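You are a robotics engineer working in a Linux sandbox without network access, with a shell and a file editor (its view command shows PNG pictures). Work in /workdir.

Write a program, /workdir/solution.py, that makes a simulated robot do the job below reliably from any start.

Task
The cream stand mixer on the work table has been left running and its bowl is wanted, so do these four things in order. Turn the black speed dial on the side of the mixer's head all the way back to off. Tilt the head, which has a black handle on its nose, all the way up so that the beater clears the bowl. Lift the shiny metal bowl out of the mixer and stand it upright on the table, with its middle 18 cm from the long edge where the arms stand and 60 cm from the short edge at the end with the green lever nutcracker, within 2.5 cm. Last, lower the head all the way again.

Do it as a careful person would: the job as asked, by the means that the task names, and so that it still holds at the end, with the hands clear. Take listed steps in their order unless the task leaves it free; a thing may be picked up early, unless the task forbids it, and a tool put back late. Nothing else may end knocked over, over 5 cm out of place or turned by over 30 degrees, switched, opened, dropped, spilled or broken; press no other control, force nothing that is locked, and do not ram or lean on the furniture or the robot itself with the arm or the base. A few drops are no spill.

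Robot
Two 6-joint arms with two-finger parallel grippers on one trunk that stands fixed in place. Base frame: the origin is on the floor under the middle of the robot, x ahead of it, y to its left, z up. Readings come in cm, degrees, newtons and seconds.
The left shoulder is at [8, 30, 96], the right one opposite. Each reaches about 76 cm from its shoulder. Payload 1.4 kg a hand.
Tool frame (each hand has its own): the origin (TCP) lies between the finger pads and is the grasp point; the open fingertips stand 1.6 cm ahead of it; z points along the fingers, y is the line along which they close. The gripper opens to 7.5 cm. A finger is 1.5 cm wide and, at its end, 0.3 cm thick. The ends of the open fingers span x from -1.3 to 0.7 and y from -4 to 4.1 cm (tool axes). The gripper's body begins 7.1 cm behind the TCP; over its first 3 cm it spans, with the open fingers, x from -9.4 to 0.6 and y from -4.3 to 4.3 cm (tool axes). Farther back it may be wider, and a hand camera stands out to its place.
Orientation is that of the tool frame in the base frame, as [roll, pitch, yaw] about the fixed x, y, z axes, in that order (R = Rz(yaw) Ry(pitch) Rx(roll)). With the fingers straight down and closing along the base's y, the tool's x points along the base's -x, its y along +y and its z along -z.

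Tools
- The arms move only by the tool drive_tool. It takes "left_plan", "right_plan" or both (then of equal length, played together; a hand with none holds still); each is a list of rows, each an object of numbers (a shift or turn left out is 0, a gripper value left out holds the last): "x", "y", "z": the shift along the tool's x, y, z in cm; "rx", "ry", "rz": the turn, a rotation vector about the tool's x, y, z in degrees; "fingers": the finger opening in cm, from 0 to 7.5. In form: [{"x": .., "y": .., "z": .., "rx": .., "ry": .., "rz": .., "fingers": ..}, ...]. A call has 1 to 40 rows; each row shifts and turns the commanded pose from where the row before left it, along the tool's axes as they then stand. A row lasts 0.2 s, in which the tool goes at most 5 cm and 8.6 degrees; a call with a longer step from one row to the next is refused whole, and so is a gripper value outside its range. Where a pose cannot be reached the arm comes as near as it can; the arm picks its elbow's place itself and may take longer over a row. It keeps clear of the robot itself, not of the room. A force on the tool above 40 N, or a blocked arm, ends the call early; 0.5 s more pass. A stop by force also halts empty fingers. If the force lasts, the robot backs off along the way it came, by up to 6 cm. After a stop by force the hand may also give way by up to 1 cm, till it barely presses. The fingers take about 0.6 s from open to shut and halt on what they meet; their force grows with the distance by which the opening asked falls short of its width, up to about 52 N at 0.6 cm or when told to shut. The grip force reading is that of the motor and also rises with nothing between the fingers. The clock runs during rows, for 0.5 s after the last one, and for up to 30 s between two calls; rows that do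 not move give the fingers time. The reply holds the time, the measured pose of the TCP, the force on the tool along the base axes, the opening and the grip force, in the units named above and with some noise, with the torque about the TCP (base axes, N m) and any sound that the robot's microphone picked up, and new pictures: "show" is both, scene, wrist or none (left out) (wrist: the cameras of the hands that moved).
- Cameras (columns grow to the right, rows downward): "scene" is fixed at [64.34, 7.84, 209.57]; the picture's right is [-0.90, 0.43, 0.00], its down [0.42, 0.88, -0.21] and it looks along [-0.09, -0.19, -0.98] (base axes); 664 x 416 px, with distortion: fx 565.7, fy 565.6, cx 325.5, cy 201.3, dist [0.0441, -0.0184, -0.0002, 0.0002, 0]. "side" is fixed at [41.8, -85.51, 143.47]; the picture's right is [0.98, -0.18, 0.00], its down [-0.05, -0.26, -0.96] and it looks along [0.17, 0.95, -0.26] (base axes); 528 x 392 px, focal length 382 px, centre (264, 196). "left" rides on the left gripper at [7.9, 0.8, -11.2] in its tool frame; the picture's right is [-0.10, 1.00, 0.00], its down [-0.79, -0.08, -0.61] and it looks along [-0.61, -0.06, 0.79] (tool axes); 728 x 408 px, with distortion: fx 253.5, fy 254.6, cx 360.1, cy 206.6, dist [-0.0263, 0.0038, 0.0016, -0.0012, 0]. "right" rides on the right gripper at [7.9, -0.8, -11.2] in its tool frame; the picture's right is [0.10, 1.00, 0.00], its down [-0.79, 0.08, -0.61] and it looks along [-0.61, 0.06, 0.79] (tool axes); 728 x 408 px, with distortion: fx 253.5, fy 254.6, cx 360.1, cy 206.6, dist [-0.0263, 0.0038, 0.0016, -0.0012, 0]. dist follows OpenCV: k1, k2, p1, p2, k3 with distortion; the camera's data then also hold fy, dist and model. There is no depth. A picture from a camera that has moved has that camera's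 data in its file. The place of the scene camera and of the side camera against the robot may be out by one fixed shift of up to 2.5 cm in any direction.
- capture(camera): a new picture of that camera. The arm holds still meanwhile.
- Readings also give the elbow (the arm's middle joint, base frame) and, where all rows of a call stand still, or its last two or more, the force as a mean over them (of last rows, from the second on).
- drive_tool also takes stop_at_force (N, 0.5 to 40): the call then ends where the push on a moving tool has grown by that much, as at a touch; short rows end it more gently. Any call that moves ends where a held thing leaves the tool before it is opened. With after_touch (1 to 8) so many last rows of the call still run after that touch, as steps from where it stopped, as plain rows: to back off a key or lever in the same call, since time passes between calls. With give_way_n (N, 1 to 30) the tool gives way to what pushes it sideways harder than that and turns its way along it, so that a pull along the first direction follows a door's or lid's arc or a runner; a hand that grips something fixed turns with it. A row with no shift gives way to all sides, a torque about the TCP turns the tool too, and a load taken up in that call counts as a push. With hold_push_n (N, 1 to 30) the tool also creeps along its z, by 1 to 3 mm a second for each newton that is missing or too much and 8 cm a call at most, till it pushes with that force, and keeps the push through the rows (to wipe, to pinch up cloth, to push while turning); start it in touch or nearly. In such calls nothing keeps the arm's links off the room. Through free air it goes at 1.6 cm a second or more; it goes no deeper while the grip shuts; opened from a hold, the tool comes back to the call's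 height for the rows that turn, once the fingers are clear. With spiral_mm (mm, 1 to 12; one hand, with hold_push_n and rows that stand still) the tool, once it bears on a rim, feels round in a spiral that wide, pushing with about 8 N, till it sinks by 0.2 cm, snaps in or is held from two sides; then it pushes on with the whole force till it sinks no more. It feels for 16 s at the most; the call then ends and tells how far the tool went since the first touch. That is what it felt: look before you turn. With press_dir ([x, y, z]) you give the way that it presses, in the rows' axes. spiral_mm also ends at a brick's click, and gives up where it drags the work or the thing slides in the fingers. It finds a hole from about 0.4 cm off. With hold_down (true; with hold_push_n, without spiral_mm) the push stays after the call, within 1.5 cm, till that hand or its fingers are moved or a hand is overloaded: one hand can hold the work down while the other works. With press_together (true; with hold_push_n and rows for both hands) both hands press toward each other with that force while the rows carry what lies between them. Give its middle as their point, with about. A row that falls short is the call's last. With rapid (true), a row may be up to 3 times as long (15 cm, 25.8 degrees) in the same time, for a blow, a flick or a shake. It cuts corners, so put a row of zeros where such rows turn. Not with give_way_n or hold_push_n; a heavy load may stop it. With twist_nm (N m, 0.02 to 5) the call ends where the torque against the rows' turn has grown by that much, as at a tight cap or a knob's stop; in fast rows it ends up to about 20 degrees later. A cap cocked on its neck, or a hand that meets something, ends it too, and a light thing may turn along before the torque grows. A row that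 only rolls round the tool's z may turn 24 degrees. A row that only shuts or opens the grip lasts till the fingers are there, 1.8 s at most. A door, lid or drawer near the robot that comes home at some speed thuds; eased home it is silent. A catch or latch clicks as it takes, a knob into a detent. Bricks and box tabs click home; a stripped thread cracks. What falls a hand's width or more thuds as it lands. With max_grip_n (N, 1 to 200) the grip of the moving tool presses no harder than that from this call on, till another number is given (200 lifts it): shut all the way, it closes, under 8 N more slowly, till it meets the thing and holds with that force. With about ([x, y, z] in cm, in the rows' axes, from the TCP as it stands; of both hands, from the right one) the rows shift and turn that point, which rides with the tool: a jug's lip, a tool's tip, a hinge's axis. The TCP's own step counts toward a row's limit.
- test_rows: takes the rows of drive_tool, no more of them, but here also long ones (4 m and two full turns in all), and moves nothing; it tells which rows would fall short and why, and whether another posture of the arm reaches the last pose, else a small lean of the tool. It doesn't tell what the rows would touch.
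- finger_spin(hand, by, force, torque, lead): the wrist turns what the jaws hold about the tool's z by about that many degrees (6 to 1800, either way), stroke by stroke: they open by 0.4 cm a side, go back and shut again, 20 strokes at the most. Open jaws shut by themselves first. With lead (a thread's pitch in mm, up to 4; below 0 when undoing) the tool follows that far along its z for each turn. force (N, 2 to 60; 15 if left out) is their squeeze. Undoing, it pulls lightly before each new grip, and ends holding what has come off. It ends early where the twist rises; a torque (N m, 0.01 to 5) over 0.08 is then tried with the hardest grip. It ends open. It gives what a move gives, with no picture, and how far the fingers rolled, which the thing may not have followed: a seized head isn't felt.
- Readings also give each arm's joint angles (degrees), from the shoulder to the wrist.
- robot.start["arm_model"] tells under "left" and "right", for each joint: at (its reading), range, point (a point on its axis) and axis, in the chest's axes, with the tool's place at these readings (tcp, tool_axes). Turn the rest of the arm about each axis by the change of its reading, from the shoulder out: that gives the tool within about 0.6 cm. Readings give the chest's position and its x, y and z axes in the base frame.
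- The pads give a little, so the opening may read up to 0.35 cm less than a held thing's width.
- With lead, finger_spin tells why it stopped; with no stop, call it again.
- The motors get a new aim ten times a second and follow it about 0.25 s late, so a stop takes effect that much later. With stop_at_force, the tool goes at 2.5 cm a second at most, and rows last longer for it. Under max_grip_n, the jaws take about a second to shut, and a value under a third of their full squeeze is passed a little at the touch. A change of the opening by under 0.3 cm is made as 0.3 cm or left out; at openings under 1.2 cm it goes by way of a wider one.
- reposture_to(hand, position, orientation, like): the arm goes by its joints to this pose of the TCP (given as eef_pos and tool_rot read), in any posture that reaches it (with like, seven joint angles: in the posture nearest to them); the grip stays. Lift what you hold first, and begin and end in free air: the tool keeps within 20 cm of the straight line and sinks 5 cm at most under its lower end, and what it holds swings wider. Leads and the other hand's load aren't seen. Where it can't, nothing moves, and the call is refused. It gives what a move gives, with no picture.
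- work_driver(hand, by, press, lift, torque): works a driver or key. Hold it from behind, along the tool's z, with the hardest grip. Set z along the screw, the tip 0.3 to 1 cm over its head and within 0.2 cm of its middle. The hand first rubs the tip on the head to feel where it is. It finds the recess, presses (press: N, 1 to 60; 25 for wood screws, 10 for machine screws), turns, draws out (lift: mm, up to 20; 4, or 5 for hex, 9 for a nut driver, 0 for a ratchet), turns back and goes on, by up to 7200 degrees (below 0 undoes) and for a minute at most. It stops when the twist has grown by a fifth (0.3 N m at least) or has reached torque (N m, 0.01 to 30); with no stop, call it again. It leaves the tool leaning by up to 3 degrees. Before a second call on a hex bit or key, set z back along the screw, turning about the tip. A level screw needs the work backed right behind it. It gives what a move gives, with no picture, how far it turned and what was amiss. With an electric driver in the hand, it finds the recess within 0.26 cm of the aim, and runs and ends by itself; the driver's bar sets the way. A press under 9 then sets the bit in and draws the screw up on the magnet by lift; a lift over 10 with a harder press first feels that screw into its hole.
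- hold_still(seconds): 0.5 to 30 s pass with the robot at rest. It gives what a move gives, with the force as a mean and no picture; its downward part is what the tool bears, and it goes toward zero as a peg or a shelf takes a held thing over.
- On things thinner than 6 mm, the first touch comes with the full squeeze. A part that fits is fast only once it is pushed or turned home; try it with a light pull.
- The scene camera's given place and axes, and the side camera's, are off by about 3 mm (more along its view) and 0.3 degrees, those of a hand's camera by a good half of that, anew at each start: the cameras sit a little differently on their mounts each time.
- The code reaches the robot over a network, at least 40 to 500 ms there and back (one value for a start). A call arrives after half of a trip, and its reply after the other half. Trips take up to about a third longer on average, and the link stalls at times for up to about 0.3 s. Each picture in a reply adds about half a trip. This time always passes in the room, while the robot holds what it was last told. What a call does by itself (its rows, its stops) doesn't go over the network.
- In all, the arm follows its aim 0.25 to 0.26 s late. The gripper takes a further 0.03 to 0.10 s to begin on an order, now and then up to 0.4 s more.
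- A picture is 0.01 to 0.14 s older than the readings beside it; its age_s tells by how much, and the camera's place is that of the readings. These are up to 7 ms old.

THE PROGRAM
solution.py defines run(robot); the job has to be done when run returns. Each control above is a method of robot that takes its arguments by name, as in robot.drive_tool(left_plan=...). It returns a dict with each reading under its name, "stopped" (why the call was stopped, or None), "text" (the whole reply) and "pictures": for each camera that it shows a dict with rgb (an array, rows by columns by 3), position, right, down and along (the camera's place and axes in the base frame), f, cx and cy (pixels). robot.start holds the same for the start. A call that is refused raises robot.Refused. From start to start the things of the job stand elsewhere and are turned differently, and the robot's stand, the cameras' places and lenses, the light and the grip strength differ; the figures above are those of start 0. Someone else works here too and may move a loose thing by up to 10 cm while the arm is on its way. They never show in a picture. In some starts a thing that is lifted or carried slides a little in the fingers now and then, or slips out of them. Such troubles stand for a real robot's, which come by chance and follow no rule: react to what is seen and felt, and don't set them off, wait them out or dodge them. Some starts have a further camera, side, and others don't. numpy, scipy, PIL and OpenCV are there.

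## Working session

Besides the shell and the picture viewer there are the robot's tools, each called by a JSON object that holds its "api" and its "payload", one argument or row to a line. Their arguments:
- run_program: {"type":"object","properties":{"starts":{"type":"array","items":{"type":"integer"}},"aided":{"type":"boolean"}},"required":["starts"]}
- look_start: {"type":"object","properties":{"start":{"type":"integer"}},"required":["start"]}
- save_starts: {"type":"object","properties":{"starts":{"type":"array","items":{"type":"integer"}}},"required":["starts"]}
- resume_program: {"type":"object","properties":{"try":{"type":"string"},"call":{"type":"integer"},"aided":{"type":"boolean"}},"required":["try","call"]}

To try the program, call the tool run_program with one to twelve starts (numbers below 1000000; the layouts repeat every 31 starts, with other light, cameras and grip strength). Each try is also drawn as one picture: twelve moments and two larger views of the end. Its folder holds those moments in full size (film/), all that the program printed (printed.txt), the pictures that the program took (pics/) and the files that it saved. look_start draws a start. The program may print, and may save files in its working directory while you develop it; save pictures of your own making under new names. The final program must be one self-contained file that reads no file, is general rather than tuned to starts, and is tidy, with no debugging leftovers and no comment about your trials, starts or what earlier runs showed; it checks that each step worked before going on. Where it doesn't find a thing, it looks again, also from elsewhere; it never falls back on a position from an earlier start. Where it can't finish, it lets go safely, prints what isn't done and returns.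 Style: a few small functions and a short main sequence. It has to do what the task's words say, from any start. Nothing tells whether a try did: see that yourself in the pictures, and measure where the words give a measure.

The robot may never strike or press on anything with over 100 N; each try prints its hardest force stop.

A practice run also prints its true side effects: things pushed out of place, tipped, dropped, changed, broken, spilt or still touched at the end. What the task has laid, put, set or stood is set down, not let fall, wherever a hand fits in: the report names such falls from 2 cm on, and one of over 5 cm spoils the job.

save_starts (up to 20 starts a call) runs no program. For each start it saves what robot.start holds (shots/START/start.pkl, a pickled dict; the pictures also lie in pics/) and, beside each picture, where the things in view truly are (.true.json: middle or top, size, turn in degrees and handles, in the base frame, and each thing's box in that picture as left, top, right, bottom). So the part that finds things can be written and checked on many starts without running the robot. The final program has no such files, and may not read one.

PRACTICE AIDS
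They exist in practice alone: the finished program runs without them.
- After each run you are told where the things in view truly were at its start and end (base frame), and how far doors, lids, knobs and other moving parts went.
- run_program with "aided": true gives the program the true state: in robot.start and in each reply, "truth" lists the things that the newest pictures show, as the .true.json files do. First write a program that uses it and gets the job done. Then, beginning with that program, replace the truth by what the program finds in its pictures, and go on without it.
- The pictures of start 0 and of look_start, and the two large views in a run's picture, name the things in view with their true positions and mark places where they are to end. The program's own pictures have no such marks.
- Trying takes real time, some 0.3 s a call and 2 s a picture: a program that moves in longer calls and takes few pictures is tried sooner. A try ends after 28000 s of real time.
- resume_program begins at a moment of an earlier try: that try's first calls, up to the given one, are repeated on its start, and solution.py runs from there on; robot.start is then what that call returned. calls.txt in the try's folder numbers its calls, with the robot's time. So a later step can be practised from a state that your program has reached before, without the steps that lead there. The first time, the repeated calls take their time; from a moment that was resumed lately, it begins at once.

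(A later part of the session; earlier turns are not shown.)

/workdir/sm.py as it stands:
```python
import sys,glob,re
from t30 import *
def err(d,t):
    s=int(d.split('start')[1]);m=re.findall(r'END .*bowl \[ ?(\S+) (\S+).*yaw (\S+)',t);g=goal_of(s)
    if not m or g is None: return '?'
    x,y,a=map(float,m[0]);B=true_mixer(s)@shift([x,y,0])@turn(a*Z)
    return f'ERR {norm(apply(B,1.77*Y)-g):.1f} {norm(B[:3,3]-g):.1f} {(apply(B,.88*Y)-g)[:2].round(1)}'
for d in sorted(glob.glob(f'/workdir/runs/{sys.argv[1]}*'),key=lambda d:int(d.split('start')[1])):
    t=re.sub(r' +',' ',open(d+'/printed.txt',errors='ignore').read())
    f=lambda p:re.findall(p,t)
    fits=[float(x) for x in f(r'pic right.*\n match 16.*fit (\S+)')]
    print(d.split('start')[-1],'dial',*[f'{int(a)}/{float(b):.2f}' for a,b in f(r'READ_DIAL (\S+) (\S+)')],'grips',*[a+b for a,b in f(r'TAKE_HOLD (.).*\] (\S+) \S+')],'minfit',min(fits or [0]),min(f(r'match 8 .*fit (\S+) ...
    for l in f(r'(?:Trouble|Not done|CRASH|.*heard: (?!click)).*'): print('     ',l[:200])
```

{"api": "run_program", "payload": {
  "starts": [40,42,48,98,60,61,63,64,65,66,68,69],
  "aided": true
}}

```text
start 40: the program ran to its end; ended at 206 s after 118 calls; force stops 0; side effects: none; picture: runs/029_start40/film.png
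truly, at the start (base frame, cm): stand mixer speed dial middle [69.9, -20.6, 108.8], turned to 60.0 degrees (shut 0.0, open 120.0); stand mixer head middle [69.8, -10.1, 108.6], turned to -0.0 degrees (shut 0.0, open 50.0); mixer bowl middle [62.8, -5.7, 91.6], turned -135.0 degrees; stand mixer beater middle [64.1, -4.5, 93.1], turned to 2952.6 degrees (shut 0.0, open 180.0); stand mixer middle [69.0, -9.4, 91.2], turned -135.0 degrees; daisy head middle [80.5, 30.1, 80.7], turned -50.0 degrees; daisy head middle [82.0, 17.1, 80.7], turned 30.0 degrees
truly, at the end (base frame, cm): stand mixer speed dial middle [69.9, -20.6, 108.8], turned to 0.0 degrees (shut 0.0, open 120.0); stand mixer head middle [69.8, -10.1, 108.6], turned to -0.0 degrees (shut 0.0, open 50.0); mixer bowl middle [64.6, 19.1, 87.5], turned -151.0 degrees; stand mixer beater middle [64.0, -4.5, 93.1], turned to 16863.6 degrees (shut 0.0, open 180.0); stand mixer middle [69.0, -9.4, 91.2], turned -135.0 degrees
truly, parts that move: stand mixer speed dial turns from 0 (shut) to 120 (open) degrees: 60 at the start, -0 to 60 on the way, 0 at the end; stand mixer head turns from 0 (shut) to 50 (open) degrees: -0 at the start, -0 to 50 on the way, -0 at the end; stand mixer beater turns from 0 (shut) to 180 (open) degrees: 2952.6 at the start, 2952.6 to 16863.6 on the way, 16863.6 at the end; typewriter Z key slides from 0 (shut) to 12 (open) mm: -0 at the start, -0 to -0 on the way, -0 at the end; typewriter A key slides from 0 (shut) to 12 (open) mm: -0 at the start, -0 to -0 on the way, -0 at the end; typewriter X key slides from 0 (shut) to 12 (open) mm: -0 at the start, -0 to -0 on the way, -0 at the end; typewriter S key slides from 0 (shut) to 12 (open) mm: -0 at the start, -0 to -0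 on the way, -0 at the end; typewriter C key slides from 0 (shut) to 12 (open) mm: -0 at the start, -0 to -0 on the way, -0 at the end

start 42: the program ran to its end; ended at 252 s after 123 calls; force stops 0; side effects: none; picture: runs/029_start42/film.png
truly, at the start (base frame, cm): stand mixer speed dial middle [69.9, -20.5, 108.8], turned to 60.0 degrees (shut 0.0, open 120.0); stand mixer head middle [69.8, -10.0, 108.6], turned to -0.0 degrees (shut 0.0, open 50.0); mixer bowl middle [62.8, -5.6, 91.6], turned -135.0 degrees; stand mixer beater middle [64.1, -4.4, 93.1], turned to 2952.6 degrees (shut 0.0, open 180.0); stand mixer middle [69.0, -9.3, 91.2], turned -135.0 degrees; daisy head middle [80.5, 30.2, 80.7], turned -50.0 degrees; daisy head middle [82.0, 17.2, 80.7], turned 30.0 degrees
truly, at the end (base frame, cm): stand mixer speed dial middle [69.9, -20.5, 108.8], turned to 0.0 degrees (shut 0.0, open 120.0); stand mixer head middle [69.8, -10.0, 108.6], turned to -0.0 degrees (shut 0.0, open 50.0); mixer bowl middle [64.4, 19.0, 87.5], turned -151.0 degrees; stand mixer beater middle [64.0, -4.4, 93.1], turned to 19405.2 degrees (shut 0.0, open 180.0); stand mixer middle [69.0, -9.3, 91.2], turned -135.0 degrees
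truly, parts that move: stand mixer speed dial turns from 0 (shut) to 120 (open) degrees: 60 at the start, -0 to 60.2 on the way, 0 at the end; stand mixer head turns from 0 (shut) to 50 (open) degrees: -0 at the start, -0 to 50 on the way, -0 at the end; stand mixer beater turns from 0 (shut) to 180 (open) degrees: 2952.6 at the start, 2952.6 to 19405.2 on the way, 19405.2 at the end; typewriter Z key slides from 0 (shut) to 12 (open) mm: -0 at the start, -0 to -0 on the way, -0 at the end; typewriter A key slides from 0 (shut) to 12 (open) mm: -0 at the start, -0 to -0 on the way, -0 at the end; typewriter X key slides from 0 (shut) to 12 (open) mm: -0 at the start, -0 to -0 on the way, -0 at the end; typewriter Q key slides from 0 (shut) to 12 (open) mm: -0 at the start, -0 to -0 on the way, -0 at the end; typewriter S key slides from 0 (shut) to 12 (open) mm: -0 at the start, -0 to -0 on the way, -0 at the end

start 48: the program ran to its end; ended at 335 s after 163 calls; force stops 0; side effects: none; picture: runs/029_start48/film.png
truly, at the start (base frame, cm): stand mixer speed dial middle [69.9, -24.8, 108.8], turned to 60.0 degrees (shut 0.0, open 120.0); stand mixer head middle [69.8, -14.3, 108.6], turned to -0.0 degrees (shut 0.0, open 50.0); mixer bowl middle [62.8, -9.9, 91.6], turned -135.0 degrees; work table top [90.0, -30.0, 80.0], turned -90.0 degrees; stand mixer beater middle [64.1, -8.7, 93.1], turned to 2967.0 degrees (shut 0.0, open 180.0); stand mixer middle [69.0, -13.6, 91.2], turned -135.0 degrees; daisy head middle [80.5, 25.9, 80.7], turned -50.0 degrees
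truly, at the end (base frame, cm): stand mixer speed dial middle [69.9, -24.8, 108.8], turned to 0.0 degrees (shut 0.0, open 120.0); stand mixer head middle [69.8, -14.3, 108.6], turned to -0.0 degrees (shut 0.0, open 50.0); mixer bowl middle [63.3, 23.9, 87.5], turned -134.0 degrees; work table top [90.0, -30.0, 80.0], turned -90.0 degrees; stand mixer beater middle [64.1, -8.6, 93.1], turned to 19729.2 degrees (shut 0.0, open 180.0); stand mixer middle [69.0, -13.6, 91.2], turned -135.0 degrees
truly, parts that move: stand mixer speed dial turns from 0 (shut) to 120 (open) degrees: 60 at the start, -0 to 60.1 on the way, 0 at the end; stand mixer head turns from 0 (shut) to 50 (open) degrees: -0 at the start, -0 to 50 on the way, -0 at the end; stand mixer beater turns from 0 (shut) to 180 (open) degrees: 2967 at the start, 2967 to 19729.2 on the way, 19729.2 at the end; typewriter Z key slides from 0 (shut) to 12 (open) mm: -0 at the start, -0 to -0 on the way, -0 at the end; typewriter X key slides from 0 (shut) to 12 (open) mm: -0 at the start, -0 to -0 on the way, -0 at the end; typewriter A key slides from 0 (shut) to 12 (open) mm: -0 at the start, -0 to -0 on the way, -0 at the end; typewriter S key slides from 0 (shut) to 12 (open) mm: -0 at the start, -0 to -0 on the way, -0 at the end; typewriter C key slides from 0 (shut) to 12 (open) mm: -0 at the start, -0 to -0 on the way, -0 at the end

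start 98: the program ran to its end; ended at 219 s after 120 calls; force stops 0; side effects: none; picture: runs/029_start98/film.png
truly, at the start (base frame, cm): stand mixer speed dial middle [69.9, -8.5, 108.8], turned to 60.0 degrees (shut 0.0, open 120.0); stand mixer head middle [69.8, 2.0, 108.6], turned to -0.0 degrees (shut 0.0, open 50.0); mixer bowl middle [62.8, 6.4, 91.6], turned -135.0 degrees; work table top [90.0, -25.0, 80.0], turned -90.0 degrees; stand mixer beater middle [64.1, 7.6, 93.1], turned to 2952.6 degrees (shut 0.0, open 180.0); daisy head middle [82.0, 29.2, 80.7], turned 30.0 degrees; daisy head middle [80.5, 42.2, 80.7], turned -50.0 degrees; stand mixer middle [69.0, 2.7, 91.2], turned -135.0 degrees
truly, at the end (base frame, cm): stand mixer speed dial middle [69.9, -8.5, 108.8], turned to 0.0 degrees (shut 0.0, open 120.0); stand mixer head middle [69.8, 2.0, 108.6], turned to -0.0 degrees (shut 0.0, open 50.0); mixer bowl middle [64.3, 29.4, 87.5], turned -135.0 degrees; work table top [90.0, -25.0, 80.0], turned -90.0 degrees; stand mixer beater middle [64.0, 7.6, 93.1], turned to 17986.8 degrees (shut 0.0, open 180.0); stand mixer middle [69.0, 2.7, 91.2], turned -135.0 degrees
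truly, parts that move: stand mixer speed dial turns from 0 (shut) to 120 (open) degrees: 60 at the start, -0 to 60.3 on the way, 0 at the end; stand mixer head turns from 0 (shut) to 50 (open) degrees: -0 at the start, -0 to 50 on the way, -0 at the end; stand mixer beater turns from 0 (shut) to 180 (open) degrees: 2952.6 at the start, 2952.6 to 17986.8 on the way, 17986.8 at the end; typewriter Z key slides from 0 (shut) to 12 (open) mm: -0 at the start, -0 to -0 on the way, -0 at the end; typewriter A key slides from 0 (shut) to 12 (open) mm: -0 at the start, -0 to -0 on the way, -0 at the end; typewriter Q key slides from 0 (shut) to 12 (open) mm: -0 at the start, -0 to -0 on the way, -0 at the end; flower press crank turns from 0 (shut) to 1800 (open) degrees: 0 at the start, 0 to 0 on the way, 0 at the end

start 60: the program ran to its end; ended at 214 s after 123 calls; force stops 0; side effects: none; picture: runs/029_start60/film.png
truly, at the start (base frame, cm): stand mixer speed dial middle [69.9, -18.0, 108.8], turned to 60.0 degrees (shut 0.0, open 120.0); stand mixer head middle [69.8, -7.5, 108.6], turned to -0.0 degrees (shut 0.0, open 50.0); mixer bowl middle [62.8, -3.1, 91.6], turned -135.0 degrees; work table top [90.0, -35.0, 80.0], turned -90.0 degrees; stand mixer beater middle [64.1, -1.9, 93.1], turned to 2952.6 degrees (shut 0.0, open 180.0); stand mixer middle [69.0, -6.8, 91.2], turned -135.0 degrees; daisy head middle [80.5, 32.7, 80.7], turned -50.0 degrees; daisy head middle [82.0, 19.7, 80.7], turned 30.0 degrees
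truly, at the end (base frame, cm): stand mixer speed dial middle [69.9, -18.0, 108.8], turned to 0.0 degrees (shut 0.0, open 120.0); stand mixer head middle [69.8, -7.5, 108.6], turned to -0.0 degrees (shut 0.0, open 50.0); mixer bowl middle [63.8, 19.1, 87.5], turned -149.0 degrees; work table top [90.0, -35.0, 80.0], turned -90.0 degrees; stand mixer beater middle [64.1, -1.9, 93.1], turned to 17000.4 degrees (shut 0.0, open 180.0); stand mixer middle [69.0, -6.8, 91.2], turned -135.0 degrees
truly, parts that move: stand mixer speed dial turns from 0 (shut) to 120 (open) degrees: 60 at the start, -0 to 60.1 on the way, 0 at the end; stand mixer head turns from 0 (shut) to 50 (open) degrees: -0 at the start, -0 to 50 on the way, -0 at the end; stand mixer beater turns from 0 (shut) to 180 (open) degrees: 2952.6 at the start, 2952.6 to 17000.4 on the way, 17000.4 at the end; typewriter Z key slides from 0 (shut) to 12 (open) mm: -0 at the start, -0 to -0 on the way, -0 at the end; typewriter A key slides from 0 (shut) to 12 (open) mm: -0 at the start, -0 to -0 on the way, -0 at the end; typewriter Q key slides from 0 (shut) to 12 (open) mm: -0 at the start, -0 to -0 on the way, -0 at the end

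start 61: the program ran to its end; ended at 251 s after 124 calls; force stops 0; side effects: none; picture: runs/029_start61/film.png
truly, at the start (base frame, cm): stand mixer speed dial middle [69.9, -18.0, 108.8], turned to 60.0 degrees (shut 0.0, open 120.0); stand mixer head middle [69.8, -7.5, 108.6], turned to -0.0 degrees (shut 0.0, open 50.0); mixer bowl middle [62.8, -3.1, 91.6], turned -135.0 degrees; work table top [90.0, -35.0, 80.0], turned -90.0 degrees; stand mixer beater middle [64.1, -1.9, 93.1], turned to 2952.6 degrees (shut 0.0, open 180.0); stand mixer middle [69.0, -6.8, 91.2], turned -135.0 degrees; daisy head middle [80.5, 32.7, 80.7], turned -50.0 degrees; daisy head middle [82.0, 19.7, 80.7], turned 30.0 degrees
truly, at the end (base frame, cm): stand mixer speed dial middle [69.9, -18.0, 108.8], turned to 0.0 degrees (shut 0.0, open 120.0); stand mixer head middle [69.8, -7.5, 108.6], turned to -0.0 degrees (shut 0.0, open 50.0); mixer bowl middle [64.1, 19.7, 87.5], turned -150.0 degrees; work table top [90.0, -35.0, 80.0], turned -90.0 degrees; stand mixer beater middle [64.1, -1.9, 93.1], turned to 19167.6 degrees (shut 0.0, open 180.0); stand mixer middle [69.0, -6.8, 91.2], turned -135.0 degrees
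truly, parts that move: stand mixer speed dial turns from 0 (shut) to 120 (open) degrees: 60 at the start, -0 to 60.1 on the way, 0 at the end; stand mixer head turns from 0 (shut) to 50 (open) degrees: -0 at the start, -0 to 50 on the way, -0 at the end; stand mixer beater turns from 0 (shut) to 180 (open) degrees: 2952.6 at the start, 2952.6 to 19167.6 on the way, 19167.6 at the end; typewriter Z key slides from 0 (shut) to 12 (open) mm: -0 at the start, -0 to -0 on the way, -0 at the end; typewriter A key slides from 0 (shut) to 12 (open) mm: -0 at the start, -0 to -0 on the way, -0 at the end; typewriter Q key slides from 0 (shut) to 12 (open) mm: -0 at the start, -0 to -0 on the way, -0 at the end; typewriter X key slides from 0 (shut) to 12 (open) mm: -0 at the start, -0 to -0 on the way, -0 at the end; typewriter S key slides from 0 (shut) to 12 (open) mm: -0 at the start, -0 to -0 on the way, -0 at the end

start 63: the program ran to its end; ended at 245 s after 123 calls; force stops 0; side effects: none; picture: runs/029_start63/film.png
truly, at the start (base frame, cm): stand mixer speed dial middle [69.9, -20.4, 108.8], turned to 60.0 degrees (shut 0.0, open 120.0); stand mixer head middle [69.8, -9.9, 108.6], turned to -0.0 degrees (shut 0.0, open 50.0); mixer bowl middle [62.8, -5.5, 91.6], turned -135.0 degrees; work table top [90.0, -35.0, 80.0], turned -90.0 degrees; stand mixer beater middle [64.1, -4.3, 93.1], turned to 2967.0 degrees (shut 0.0, open 180.0); stand mixer middle [69.0, -9.2, 91.2], turned -135.0 degrees; daisy head middle [80.5, 30.3, 80.7], turned -50.0 degrees; daisy head middle [82.0, 17.3, 80.7], turned 30.0 degrees
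truly, at the end (base frame, cm): stand mixer speed dial middle [69.9, -20.4, 108.8], turned to 0.0 degrees (shut 0.0, open 120.0); stand mixer head middle [69.8, -9.9, 108.6], turned to -0.0 degrees (shut 0.0, open 50.0); mixer bowl middle [63.9, 19.2, 87.5], turned -134.0 degrees; work table top [90.0, -35.0, 80.0], turned -90.0 degrees; stand mixer beater middle [64.1, -4.2, 93.1], turned to 17886.0 degrees (shut 0.0, open 180.0); stand mixer middle [69.0, -9.2, 91.2], turned -135.0 degrees
truly, parts that move: stand mixer speed dial turns from 0 (shut) to 120 (open) degrees: 60 at the start, 0 to 60 on the way, 0 at the end; stand mixer head turns from 0 (shut) to 50 (open) degrees: -0 at the start, -0 to 50 on the way, -0 at the end; stand mixer beater turns from 0 (shut) to 180 (open) degrees: 2967 at the start, 2967 to 17886 on the way, 17886 at the end; typewriter Z key slides from 0 (shut) to 12 (open) mm: -0 at the start, -0 to -0 on the way, -0 at the end; typewriter A key slides from 0 (shut) to 12 (open) mm: -0 at the start, -0 to -0 on the way, -0 at the end; typewriter Q key slides from 0 (shut) to 12 (open) mm: -0 at the start, -0 to -0 on the way, -0 at the end; typewriter X key slides from 0 (shut) to 12 (open) mm: -0 at the start, -0 to -0 on the way, -0 at the end; typewriter S key slides from 0 (shut) to 12 (open) mm: -0 at the start, -0 to -0 on the way, -0 at the end

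start 64: the program ran to its end; ended at 234 s after 133 calls; force stops 0; side effects: none; picture: runs/029_start64/film.png
truly, at the start (base frame, cm): stand mixer speed dial middle [69.9, -30.6, 108.8], turned to 60.0 degrees (shut 0.0, open 120.0); stand mixer head middle [69.8, -20.1, 108.6], turned to -0.0 degrees (shut 0.0, open 50.0); mixer bowl middle [62.8, -15.7, 91.6], turned -135.0 degrees; stand mixer beater middle [64.1, -14.5, 93.1], turned to 2949.0 degrees (shut 0.0, open 180.0); stand mixer middle [69.0, -19.4, 91.2], turned -135.0 degrees; daisy head middle [80.5, 20.1, 80.7], turned -50.0 degrees
truly, at the end (base frame, cm): stand mixer speed dial middle [69.8, -30.5, 108.8], turned to 0.0 degrees (shut 0.0, open 120.0); stand mixer head middle [69.8, -20.1, 108.6], turned to -0.0 degrees (shut 0.0, open 50.0); mixer bowl middle [64.0, 19.3, 87.5], turned -151.0 degrees; stand mixer beater middle [64.1, -14.4, 93.1], turned to 17007.6 degrees (shut 0.0, open 180.0); stand mixer middle [69.0, -19.3, 91.2], turned -135.0 degrees
truly, parts that move: stand mixer speed dial turns from 0 (shut) to 120 (open) degrees: 60 at the start, -0 to 60 on the way, 0 at the end; stand mixer head turns from 0 (shut) to 50 (open) degrees: -0 at the start, -0 to 50 on the way, -0 at the end; stand mixer beater turns from 0 (shut) to 180 (open) degrees: 2949 at the start, 2949 to 17007.6 on the way, 17007.6 at the end; typewriter Z key slides from 0 (shut) to 12 (open) mm: -0 at the start, -0 to -0 on the way, -0 at the end; typewriter A key slides from 0 (shut) to 12 (open) mm: -0 at the start, -0 to -0 on the way, -0 at the end; typewriter X key slides from 0 (shut) to 12 (open) mm: -0 at the start, -0 to -0 on the way, -0 at the end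; typewriter S key slides from 0 (shut) to 12 (open) mm: -0 at the start, -0 to -0 on the way, -0 at the end; typewriter C key slides from 0 (shut) to 12 (open) mm: -0 at the start, -0 to -0 on the way, -0 at the end

start 65: the program ran to its end; ended at 250 s after 122 calls; force stops 0; side effects: none; picture: runs/029_start65/film.png
truly, at the start (base frame, cm): stand mixer speed dial middle [69.9, -29.8, 108.8], turned to 60.0 degrees (shut 0.0, open 120.0); stand mixer head middle [69.8, -19.3, 108.6], turned to -0.0 degrees (shut 0.0, open 50.0); mixer bowl middle [62.8, -14.9, 91.6], turned -135.0 degrees; stand mixer beater middle [64.1, -13.7, 93.1], turned to 2952.6 degrees (shut 0.0, open 180.0); stand mixer middle [69.0, -18.6, 91.2], turned -135.0 degrees; daisy head middle [80.5, 20.9, 80.7], turned -50.0 degrees; daisy head middle [84.0, 27.4, 80.7], turned -90.0 degrees
truly, at the end (base frame, cm): stand mixer speed dial middle [69.9, -29.8, 108.8], turned to 0.0 degrees (shut 0.0, open 120.0); stand mixer head middle [69.8, -19.3, 108.6], turned to -0.0 degrees (shut 0.0, open 50.0); mixer bowl middle [63.9, 20.0, 87.5], turned -151.0 degrees; stand mixer beater middle [64.1, -13.6, 93.1], turned to 18901.2 degrees (shut 0.0, open 180.0); stand mixer middle [69.0, -18.6, 91.2], turned -135.0 degrees
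truly, parts that move: stand mixer speed dial turns from 0 (shut) to 120 (open) degrees: 60 at the start, -0 to 60.4 on the way, 0 at the end; stand mixer head turns from 0 (shut) to 50 (open) degrees: -0 at the start, -0 to 50 on the way, -0 at the end; stand mixer beater turns from 0 (shut) to 180 (open) degrees: 2952.6 at the start, 2952.6 to 18901.2 on the way, 18901.2 at the end; typewriter Z key slides from 0 (shut) to 12 (open) mm: -0 at the start, -0 to -0 on the way, -0 at the end; typewriter A key slides from 0 (shut) to 12 (open) mm: -0 at the start, -0 to -0 on the way, -0 at the end; typewriter X key slides from 0 (shut) to 12 (open) mm: -0 at the start, -0 to -0 on the way, -0 at the end; typewriter S key slides from 0 (shut) to 12 (open) mm: -0 at the start, -0 to -0 on the way, -0 at the end; typewriter Q key slides from 0 (shut) to 12 (open) mm: -0 at the start, -0 to -0 on the way, -0 at the end

start 66: the program ran to its end; ended at 220 s after 128 calls; force stops 0; side effects: none; picture: runs/029_start66/film.png
truly, at the start (base frame, cm): stand mixer speed dial middle [69.9, -30.1, 108.8], turned to 60.0 degrees (shut 0.0, open 120.0); stand mixer head middle [69.8, -19.6, 108.6], turned to -0.0 degrees (shut 0.0, open 50.0); mixer bowl middle [62.8, -15.2, 91.6], turned -135.0 degrees; stand mixer beater middle [64.1, -14.0, 93.1], turned to 2952.6 degrees (shut 0.0, open 180.0); stand mixer middle [69.0, -18.9, 91.2], turned -135.0 degrees; daisy head middle [80.5, 20.6, 80.7], turned -50.0 degrees; daisy head middle [84.0, 27.1, 80.7], turned -90.0 degrees
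truly, at the end (base frame, cm): stand mixer speed dial middle [69.8, -29.9, 108.8], turned to 0.0 degrees (shut 0.0, open 120.0); stand mixer head middle [69.8, -19.4, 108.6], turned to -0.0 degrees (shut 0.0, open 50.0); mixer bowl middle [64.2, 19.4, 87.5], turned -150.0 degrees; stand mixer beater middle [64.2, -13.7, 93.1], turned to 16906.8 degrees (shut 0.0, open 180.0); stand mixer middle [69.1, -18.7, 91.2], turned -136.0 degrees
truly, parts that move: stand mixer speed dial turns from 0 (shut) to 120 (open) degrees: 60 at the start, -0 to 60.1 on the way, 0 at the end; stand mixer head turns from 0 (shut) to 50 (open) degrees: -0 at the start, -0 to 50 on the way, -0 at the end; stand mixer beater turns from 0 (shut) to 180 (open) degrees: 2952.6 at the start, 2952.6 to 16906.8 on the way, 16906.8 at the end; typewriter Z key slides from 0 (shut) to 12 (open) mm: -0 at the start, -0 to -0 on the way, -0 at the end; typewriter A key slides from 0 (shut) to 12 (open) mm: -0 at the start, -0 to -0 on the way, -0 at the end; typewriter X key slides from 0 (shut) to 12 (open) mm: -0 at the start, -0 to -0 on the way, -0 at the end; typewriter S key slides from 0 (shut) to 12 (open) mm: -0 at the start, -0 to -0 on the way, -0 at the end; typewriter C key slides from 0 (shut) to 12 (open) mm: -0 at the start, -0 to -0 on the way, -0 at the end

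start 68: the program ran to its end; ended at 239 s after 130 calls; force stops 0; side effects: none; picture: runs/029_start68/film.png
truly, at the start (base frame, cm): stand mixer speed dial middle [69.9, -34.4, 108.8], turned to 60.0 degrees (shut 0.0, open 120.0); stand mixer head middle [69.8, -23.9, 108.6], turned to -0.0 degrees (shut 0.0, open 50.0); mixer bowl middle [62.8, -19.5, 91.6], turned -135.0 degrees; stand mixer beater middle [64.1, -18.3, 93.1], turned to 2952.6 degrees (shut 0.0, open 180.0); stand mixer middle [69.0, -23.2, 91.2], turned -135.0 degrees; daisy head middle [80.5, 16.3, 80.7], turned -50.0 degrees
truly, at the end (base frame, cm): stand mixer speed dial middle [69.9, -34.4, 108.8], turned to 0.0 degrees (shut 0.0, open 120.0); stand mixer head middle [69.8, -23.9, 108.6], turned to -0.0 degrees (shut 0.0, open 50.0); mixer bowl middle [64.3, 14.4, 87.5], turned -148.0 degrees; stand mixer beater middle [64.0, -18.3, 93.1], turned to 17626.8 degrees (shut 0.0, open 180.0); stand mixer middle [69.0, -23.2, 91.2], turned -135.0 degrees
truly, parts that move: stand mixer speed dial turns from 0 (shut) to 120 (open) degrees: 60 at the start, -0 to 60 on the way, 0 at the end; stand mixer head turns from 0 (shut) to 50 (open) degrees: -0 at the start, -0 to 50 on the way, -0 at the end; stand mixer beater turns from 0 (shut) to 180 (open) degrees: 2952.6 at the start, 2952.6 to 17626.8 on the way, 17626.8 at the end; typewriter Z key slides from 0 (shut) to 12 (open) mm: -0 at the start, -0 to -0 on the way, -0 at the end; typewriter A key slides from 0 (shut) to 12 (open) mm: -0 at the start, -0 to -0 on the way, -0 at the end; typewriter X key slides from 0 (shut) to 12 (open) mm: -0 at the start, -0 to -0 on the way, -0 at the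 end; typewriter S key slides from 0 (shut) to 12 (open) mm: -0 at the start, -0 to -0 on the way, -0 at the end; typewriter Q key slides from 0 (shut) to 12 (open) mm: -0 at the start, -0 to -0 on the way, -0 at the end

start 69: the program ran to its end; ended at 217 s after 121 calls; force stops 0; side effects: none; picture: runs/029_start69/film.png
truly, at the start (base frame, cm): stand mixer speed dial middle [69.9, -19.1, 108.8], turned to 60.0 degrees (shut 0.0, open 120.0); stand mixer head middle [69.8, -8.6, 108.6], turned to -0.0 degrees (shut 0.0, open 50.0); mixer bowl middle [62.8, -4.2, 91.6], turned -135.0 degrees; work table top [90.0, -35.0, 80.0], turned -90.0 degrees; stand mixer beater middle [64.1, -3.0, 93.1], turned to 2952.6 degrees (shut 0.0, open 180.0); stand mixer middle [69.0, -7.9, 91.2], turned -135.0 degrees; daisy head middle [80.5, 31.6, 80.7], turned -50.0 degrees; daisy head middle [82.0, 18.6, 80.7], turned 30.0 degrees
truly, at the end (base frame, cm): stand mixer speed dial middle [69.9, -19.1, 108.8], turned to 0.0 degrees (shut 0.0, open 120.0); stand mixer head middle [69.8, -8.6, 108.6], turned to -0.0 degrees (shut 0.0, open 50.0); mixer bowl middle [64.0, 19.5, 87.5], turned -150.0 degrees; work table top [90.0, -35.0, 80.0], turned -90.0 degrees; stand mixer beater middle [64.1, -3.0, 93.1], turned to 17367.6 degrees (shut 0.0, open 180.0); stand mixer middle [69.0, -7.9, 91.2], turned -135.0 degrees
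truly, parts that move: stand mixer speed dial turns from 0 (shut) to 120 (open) degrees: 60 at the start, -0 to 60 on the way, 0 at the end; stand mixer head turns from 0 (shut) to 50 (open) degrees: -0 at the start, -0 to 50 on the way, -0 at the end; stand mixer beater turns from 0 (shut) to 180 (open) degrees: 2952.6 at the start, 2952.6 to 17367.6 on the way, 17367.6 at the end; typewriter Z key slides from 0 (shut) to 12 (open) mm: -0 at the start, -0 to -0 on the way, -0 at the end; typewriter A key slides from 0 (shut) to 12 (open) mm: -0 at the start, -0 to -0 on the way, -0 at the end; typewriter Q key slides from 0 (shut) to 12 (open) mm: -0 at the start, -0 to -0 on the way, -0 at the end; typewriter X key slides from 0 (shut) to 12 (open) mm: -0 at the start, -0 to -0 on the way, -0 at the end; typewriter 1 key slides from 0 (shut) to 12 (open) mm: -0 at the start, -0 to -0 on the way, -0 at the end
```

```bash
cd /workdir && export OMP_NUM_THREADS=1 OPENBLAS_NUM_THREADS=1; python3 sm.py 029
```

```text
40 dial 58/0.88 0/0.85 grips r3.16 r1.65 r0.79 r1.68 minfit 0.235 0.182 miss 25.4 0.2 0.5 0.5 top 50.0 t 201 | head -0.0; bowl [ 16. -18.7 -0. ] yaw -16.0 tilt 0 ERR 1.0 1.0 [ 0.2 -0.4]
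42 dial 58/0.86 0/0.79 grips r3.19 r1.71 r0.78 r1.8 minfit 0.251 0.185 miss 25.5 1.1 0.3 0.4 0.4 top 50.0 t 246 | head -0.0; bowl [ 15.8 -18.5 -0. ] yaw -16.0 tilt 0 ERR 1.1 1.0 [ 0.2 -0.6]
48 dial 53/0.78 1/0.82 grips r3.18 r1.61 r0.8 r0.8 r1.36 minfit 0.212 0.19 miss 34.2 33.7 33.7 1.6 0.9 0.6 0.9 0.9 top 50.0 t 329 | head -0.0; bowl [ 23.6 -24.3 -0. ] yaw 1.0 tilt 0 ERR 2.0 0.4 [-1.  -0.5]
      Trouble: the bowl slid in the fingers
60 dial 58/0.85 -1/0.84 grips r3.15 r1.63 r0.78 r1.66 minfit 0.248 0.205 miss 22.8 0.8 0.3 0.3 0.3 top 49.9 t 209 | head -0.0; bowl [ 14.6 -16.4 -0. ] yaw -14.0 tilt 0 ERR 1.5 0.4 [-0.4 -0.4]
61 dial 55/0.84 -1/0.77 grips r3.17 r1.65 r0.77 r1.76 minfit 0.243 0.188 miss 23.0 1.5 0.1 0.3 0.4 top 50.0 t 245 | head -0.0; bowl [ 14.8 -17. -0. ] yaw -15.0 tilt 0 ERR 0.9 0.9 [-0.1  0.1]
63 dial 57/0.85 1/0.85 grips r3.16 r1.66 r0.8 r1.56 minfit 0.234 0.203 miss 25.4 1.4 0.5 0.8 0.9 top 50.0 t 238 | head -0.0; bowl [ 16.8 -18.2 -0. ] yaw 1.0 tilt 0 ERR 1.4 0.5 [-0.5 -0.2]
64 dial 55/0.87 4/0.71 grips r3.17 r1.75 r0.79 r1.73 minfit 0.233 0.205 miss 35.5 1.8 0.5 0.1 0.1 top 50.0 t 229 | head -0.0; bowl [ 23.5 -25.5 -0. ] yaw -16.0 tilt 0 ERR 1.3 0.5 [-0.3 -0.3]
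      Trouble: the head's handle slipped from the fingers
65 dial 58/0.88 1/0.82 grips r3.18 r1.5 r0.77 r1.54 minfit 0.25 0.18 miss 34.9 1.2 0.1 0.7 0.7 top 50.0 t 244 | head -0.0; bowl [ 23.5 -25.4 -0. ] yaw -16.0 tilt 0 ERR 1.1 1.0 [-0.3  0.5]
66 dial 57/0.87 1/0.72 grips r3.15 r1.67 r0.8 r1.63 minfit 0.25 0.179 miss 34.8 1.1 0.4 0.2 0.2 top 50.0 t 215 | head -0.0; bowl [ 23.1 -25.4 -0. ] yaw -15.0 tilt 0 ERR 1.0 0.8 [-0.  -0.1]
68 dial 56/0.88 2/0.80 grips r3.16 r1.74 r0.81 r1.74 minfit 0.232 0.18 miss 33.7 1.3 0.1 0.6 0.5 top 50.0 t 234 | head -0.0; bowl [ 22.6 -25. -0. ] yaw -13.0 tilt 0 ERR 0.9 0.9 [ 0.1 -0.1]
69 dial 54/0.84 -1/0.77 grips r3.17 r1.73 r0.77 r1.67 minfit 0.25 0.186 miss 24.0 0.7 0.1 0.1 0.1 top 50.0 t 212 | head -0.0; bowl [ 15.5 -17.5 -0. ] yaw -15.0 tilt 0 ERR 1.2 0.6 [-0.2 -0.1]
98 dial 57/0.84 0/0.83 grips r3.16 r1.62 r0.78 r1.42 minfit 0.223 0.211 miss 23.5 0.5 0.6 0.6 top 50.0 t 214 | head -0.0; bowl [ 15.3 -17.3 -0. ] yaw 0.0 tilt 0 ERR 1.0 0.8 [-0.1  0. ]
```

```bash
cd /workdir && cat pr.sh pr2.sh; grep -n -B32 -A40 "Trouble" runs/029_start64/printed.txt | cut -c1-200 | tr -s ' '
```

```text
#!/bin/bash
sed -E 's/ +/ /g; s/\[ /[/g; s/ \]/]/g; s/([0-9]\.[0-9]{3})[0-9]+/\1/g' runs/$1/printed.txt | grep -av "^ *$"
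#!/bin/bash
./pr.sh $1 | sed -E 's/ q \[[^]]*\]//; s/match ([0-9]+) \[[^]]*\]/m\1/; s/ head [0-9.-]+;//' | cut -c1-150
57- [29] r 60 at [ 49.3 -26.8 107.9] err [ 0.3 -0.2 0.1] [0 0 0] F [ 5 -2 -1] w 5.45 q [ -6 -7 144 -45 48 -91] 
58- [30] pic right head -0.0
59- match 16 [ 64.9 -14.8 77.3] d [-0.1 -0.8 -0.8] [-0.8 0.6 0.1] fit 0.271
60- [31] r 63 at [ 50.6 -17.4 104.1] err [-0.1 -0.2 -0.2] [0 0 0] F [-5 -1 4] w 5.45 q [ 8 17 145 -84 52 -82] 
61- [32] r 64 at [ 50.6 -17.4 104.1] err [-0.1 -0.2 -0.2] [0 0 0] F [-3 -1 1] w 5.45 q [ 8 17 145 -84 52 -82] 
62- [33] pic right head -0.0
63- match 16 [ 65.5 -15. 77.8] d [ 0.3 -0.3 0.2] [-0.4 -0.3 -1.5] fit 0.34
64- [34] r 67 at [ 54.9 -13. 105.8] err [-0.2 -0.2 0.1] [0 0 0] F [-5 -2 3] w 5.45 q [ 14 23 132 -79 61 -83] 
65- [35] pic right head -0.0
66- match 16 [ 65.3 -15.2 77.9] d [-0.1 -0.2 -0.2] [-0.4 0.4 0.4] fit 0.352
67- [36] r 69 at [ 57.2 -11. 106.6] err [-0.1 -0.2 0.3] [ 1 -1 0] F [-4 -2 2] w 5.45 q [ 16 26 124 -74 62 -83] 
68- [37] pic right head -0.0
69- match 16 [ 65.3 -15.4 78.4] d [ 0. -0.1 0.3] [ 0. -0.1 -0.4] fit 0.297
70- [38] r 71 at [ 58.4 -9.8 107.4] err [-0.2 -0.3 0.2] [1 0 0] F [-6 -2 1] w 5.45 q [ 18 27 120 -71 64 -84] 
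71- [39] r 74 at [ 58.6 -9.7 107.1] err [-0. -0.2 -0. ] [-1 0 0] F [-4 -2 0] w 1.75 q [ 18 28 120 -70 64 -85] 
72-TAKE_HOLD right [ 0.15 0.35 -0. ] [-1. 0. -1.] 1.75 26.3
73- [40] r 76 at [ 58.8 -10.2 107.3] err [ 0. 0.9 -6.9] [-5 9 2] F [-12 -4 -8] w 1.67 q [ 17 24 119 -61 64 -81] 
74- [41] r 77 at [ 58.8 -10.2 107.6] err [ 0.4 2. -9.7] [-7 14 3] F [-17 -4 -10] w 1.66 q [ 17 23 119 -61 63 -81] 
75- [42] r 78 at [ 59. -10.5 108.5] err [ 1.2 2.6 -11.9] [-7 18 5] F [ -8 0 -13] w 1.67 q [ 16 23 118 -60 63 -80] 
76- [43] r 79 at [ 59.8 -11.3 112. ] err [ 2.4 2.9 -11.4] [-7 19 5] F [ 2 3 -11] w 1.69 q [ 16 21 114 -59 63 -77] 
77- [44] r 80 at [ 60.8 -12.4 115.3] err [ 2. 3.4 -10.5] [-6 16 6] F [-2 2 -9] w 1.69 q [ 14 18 108 -50 64 -70] 
78- [45] r 81 at [ 62. -13.8 118.3] err [ 1.6 3.8 -9.4] [-5 14 7] F [ 0 4 -8] w 1.69 q [ 12 17 101 -40 64 -63] 
79- [46] r 82 at [ 63.2 -15.1 120.6] err [ 0.9 4.3 -8.5] [-4 13 7] F [-5 4 -8] w 1.66 q [ 11 18 92 -29 64 -57] 
80- [47] r 84 at [ 64.6 -16.6 122.6] err [ 0.6 4.7 -7.7] [-4 12 9] F [-5 4 -7] w 1.62 q [ 8 20 83 -21 62 -52] 
81- [48] r 85 at [ 66.2 -18.4 124.6] err [ 0.5 5. -6.6] [-3 10 9] F [-6 6 -6] w 1.55 q [ 6 23 72 -14 62 -46] 
82- [49] r 86 at [ 68.1 -20.3 126.4] err [ 0.1 5.3 -5.1] [-2 8 10] F [-10 6 -10] w 1.53 q [ 4 29 58 -6 60 -40] 
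83- [50] r 88 at [ 68. -22. 128.2] err [-2.4 6. -3. ] [-1 9 14] F [-22 3 -8] w 1.48 q [ 0 38 32 16 54 -34] 
84- [51] r 89 at [ 68.5 -23. 128.7] err [-2.1 7.6 -3.1] [-2 8 16] F [-14 6 -4] w 1.55 q [ -1 42 26 16 53 -30] 
85- [52] r 90 at [ 69.2 -24. 129.1] err [-1.8 8.8 -2.7] [-3 7 19] F [-15 8 -8] w 1.57 q [ -2 44 23 14 53 -28] 
86- [53] r 91 at [ 70.3 -25. 129.4] err [-1.4 10.1 -1.7] [-5 4 21] F [0 8 1] w 1.58 q [ -3 46 24 7 53 -25] 
87- [54] r 92 at [ 71. -25.9 129.6] err [-1.7 11.5 -0.4] [-6 2 23] F [-7 11 -1] w 1.66 q [ -4 47 24 3 54 -21] 
88- [55] r 94 at [ 72. -27.1 129.5] err [-1.4 12.5 0.7] [-6 0 23] F [-3 13 1] w 1.6 q [ -4 48 24 -1 56 -20] 
89:Trouble: the head's handle slipped from the fingers
90- [56] r 96 at [ 70. -24.2 128.9] err [-2. 2.9 -0.6] [-4 2 9] F [-16 -2 -4] w 1.4 q [ -4 45 28 1 46 -22] 
91- [57] r 97 at [ 69.7 -22.4 129. ] err [-2.3 4.7 -0.5] [-2 3 13] F [-2 2 3] w 5.62 q [ -3 47 26 1 45 -18] 
92- [58] r 99 at [ 64.1 -31.9 126.4] err [ 0.5 0.1 -0.6] [0 0 0] F [ 8 -1 4] w 5.53 q [-12 20 78 -27 50 -17] 
93- [59] pic scene head 50.0
94- match 15 [ 64.7 -13.9 80.7] d [-0. 0.1 0. ] [ 0. 0. -0.4] fit 0.168
95- match 15 [ 64.7 -13.9 80.7] d [-0. 0.1 0. ] [ 0. 0. -0.3] fit 0.17
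96- [60] pic left head 50.0
97- match 8 [ 67.7 -17. 75.9] d [ 2.6 -3.5 -3.2] [-7. -7. -0.] fit 0.126
98- match 8 [ 61. -10.5 85.2] d [-1.6 0.5 2.1] [3.4 3.5 0. ] fit 0.076
99- match 8 [59.5 -7.6 91.2] d [-0.9 1.3 3.6] [5.2 5.3 0. ] fit 0.121
100- match 8 [59.4 -7.4 91.9] d [ 0.4 -0.1 -0.6] [-0.8 -0.8 -0. ] fit 0.126
101- match 8 [ 57.9 -6.5 103.5] d [-0.2 0. 5.7] [7.6 7.6 0. ] fit 0.225
102- match 8 [ 57.9 -6.5 103.5] d [-0. -0.1 0.4] [0.5 0.5 0. ] fit 0.222
103-WATCH_TILT 50.0
104-Done: tilt the head up
105- [61] r 110 at [ 46.8 -29.6 110.9] err [0.2 0. 0.3] [0 0 0] F [6 0 0] w 5.53 q [-15 -16 136 -25 36 -64] 
106- [62] pic scene head 50.0
107- match 15 [ 64.9 -14. 80.7] d [ 0.2 -0.2 0. ] [ 0. 0. -0.1] fit 0.347
108- match 15 [ 64.9 -14. 80.7] d [ 0.2 -0.2 0. ] [ 0. 0. -0.1] fit 0.354
109- [63] pic left head 50.0
110- match 8 [ 60.2 -13.2 79.2] d [-5.1 0.5 0. ] [ -0.1 0.1 -12.4] fit 0.072
111- match 8 [ 65.3 -13.7 83.2] d [-0.1 -0. 0. ] [ 0. -0. 1.8] fit 0.218
112-WATCH_BOWL [0. 0. 4.] 0.0 miss 35.5
113- [64] r 120 at [ 50.9 -29.2 96.9] err [-0.4 0.2 -0.3] [0 1 0] F [-6 2 0] w 5.53 q [-13 12 112 9 41 -34] 
114- [65] pic left head 50.0
115- match 8 [ 60.8 -13.4 79.1] d [-4.6 0.2 0. ] [ -0.1 0.1 -12.2] fit 0.065
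116- match 8 [ 65.4 -13.8 83.2] d [-0. -0.1 -0. ] [ 0. -0. 1.3] fit 0.221
117-WATCH_BOWL [0. 0. 4.] 0.0 miss 35.5
118- [66] r 124 at [ 50.9 -29.2 96.9] err [-0.4 0.2 -0.3] [0 1 0] F [-4 2 -1] w 5.53 q [-13 12 112 9 41 -34] 
119- [67] r 125 at [ 50.9 -29.2 96.9] err [-0.4 0.2 -0.3] [0 1 0] F [-4 2 0] w 5.53 q [-13 12 112 9 41 -34] 
120- [68] pic right head 50.0; goal [ 23.76 -25.03 0. ]
121- match 16 [ 64.4 -14. 78.3] d [-1.7 1.2 0.8] [1.5 0.1 1.7] fit 0.256
122- [69] r 128 at [ 53.8 -25.3 94.9] err [-0.4 -0.1 -0.1] [0 0 0] F [-5 0 -1] w 5.53 q [ -7 18 110 0 44 -28] 
123- [70] pic right head 50.0
124- match 16 [ 64.6 -13.9 78.3] d [ 0.1 0.1 -0.1] [-0.2 0. 0. ] fit 0.274
125- [71] r 130 at [ 55.8 -23.2 93.6] err [-0.4 -0.1 -0.1] [0 1 0] F [-4 0 0] w 5.53 q [ -4 23 107 -3 46 -26] 
126- [72] pic right head 50.0
127- match 16 [ 64.7 -14. 78.4] d [ 0. -0.1 -0. ] [-0.1 0.1 -0. ] fit 0.252
128- [73] r 133 at [ 57.1 -22. 92.8] err [-0.5 -0.2 -0.1] [0 1 0] F [-6 0 0] w 5.53 q [ -2 26 104 -5 48 -24] 
129- [74] r 133 at [ 57.2 -22. 92.9] err [-0.6 -0.3 -0.3] [0 1 0] F [-6 -1 1] w 5.53 q [ -2 26 104 -4 48 -24] 
```

```bash
cd /workdir && export OMP_NUM_THREADS=1 OPENBLAS_NUM_THREADS=1; cat > t40.py <<'EOF'
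import sys,glob,pickle,numpy as np
def load(p):
    o=[]
    with open(p,'rb') as f:
        while True:
            try:o.append(pickle.load(f))
            except EOFError:return o
for d in sorted(glob.glob(f'runs/{sys.argv[1]}*')):
    p=glob.glob(d+'/**/state.pk',recursive=True)[0]
    ts=[]
    for n,j,h in load(p):
        t=round(float(j['tilt']),1)
        if not ts or ts[-1]!=t: ts.append(t)
    print(d[-2:],*ts)
EOF
python3 t40.py 029
```

```text
40 0.0 0.1 1.0 1.7 3.6 11.0 17.5 24.0 29.8 35.3 40.9 47.2 52.0 54.0 50.0 43.6 37.2 31.1 25.0 18.7 12.2 5.5 -0.6 -1.0 0.1
42 0.0 0.1 0.9 1.5 3.0 11.0 17.8 24.4 30.6 36.4 42.1 48.4 52.3 52.7 50.0 42.9 36.1 29.5 23.0 16.1 9.5 2.6 -0.6 -1.0 0.1
48 0.0 0.5 1.3 2.8 10.4 17.5 24.1 29.8 35.4 41.3 48.4 49.6 50.0 42.4 36.1 29.9 23.6 17.1 10.5 3.2 1.0 0.0
60 0.0 0.8 1.1 1.9 9.3 16.8 23.8 29.9 35.8 41.9 49.1 51.9 52.2 50.0 44.0 38.1 31.9 25.8 18.3 10.9 3.0 -0.1 -0.4 0.0
61 0.0 0.9 1.7 5.6 12.3 18.5 25.2 31.0 36.6 42.3 48.6 52.6 54.6 50.0 43.8 37.5 31.1 25.0 17.9 11.2 4.1 -0.4 -0.9 0.0
63 0.0 0.5 0.9 1.8 9.7 17.3 25.4 32.0 37.3 43.6 49.8 50.0 39.9 32.3 25.7 18.9 12.4 6.5 -0.2 0.1 0.0
64 0.0 0.6 1.2 3.1 10.4 17.5 24.4 30.2 35.9 42.0 48.5 52.2 54.4 56.9 59.9 61.9 64.9 50.0 42.9 36.4 29.9 23.3 16.5 9.6 2.1 0.1 0.0
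65 0.0 0.1 1.2 1.9 7.4 13.8 19.9 26.1 31.7 37.4 43.4 50.4 51.5 50.0 43.9 37.7 31.2 24.6 17.9 11.2 4.0 0.4 0.2 0.1
66 0.0 0.1 0.8 1.5 5.4 12.1 18.5 25.1 30.7 36.7 42.9 49.8 53.6 54.3 50.0 44.3 38.0 31.3 25.0 17.9 11.0 3.4 -0.1 -0.4 0.1
68 0.0 0.5 1.3 3.0 10.4 17.1 23.7 29.7 35.5 41.3 47.6 50.6 51.0 50.0 44.0 37.8 31.1 24.6 17.6 10.1 1.9 -1.0 -1.1 0.0
69 0.0 0.8 1.3 2.1 7.9 15.2 21.6 28.2 33.7 38.8 44.3 51.7 52.5 50.0 43.3 36.5 29.8 23.5 16.2 9.8 1.6 -0.4 0.0
98 0.0 0.8 1.4 2.1 11.3 18.1 26.0 31.8 37.7 43.6 51.9 52.0 50.0 45.8 39.3 32.9 26.5 19.1 11.8 4.7 0.5 0.1 0.0
```

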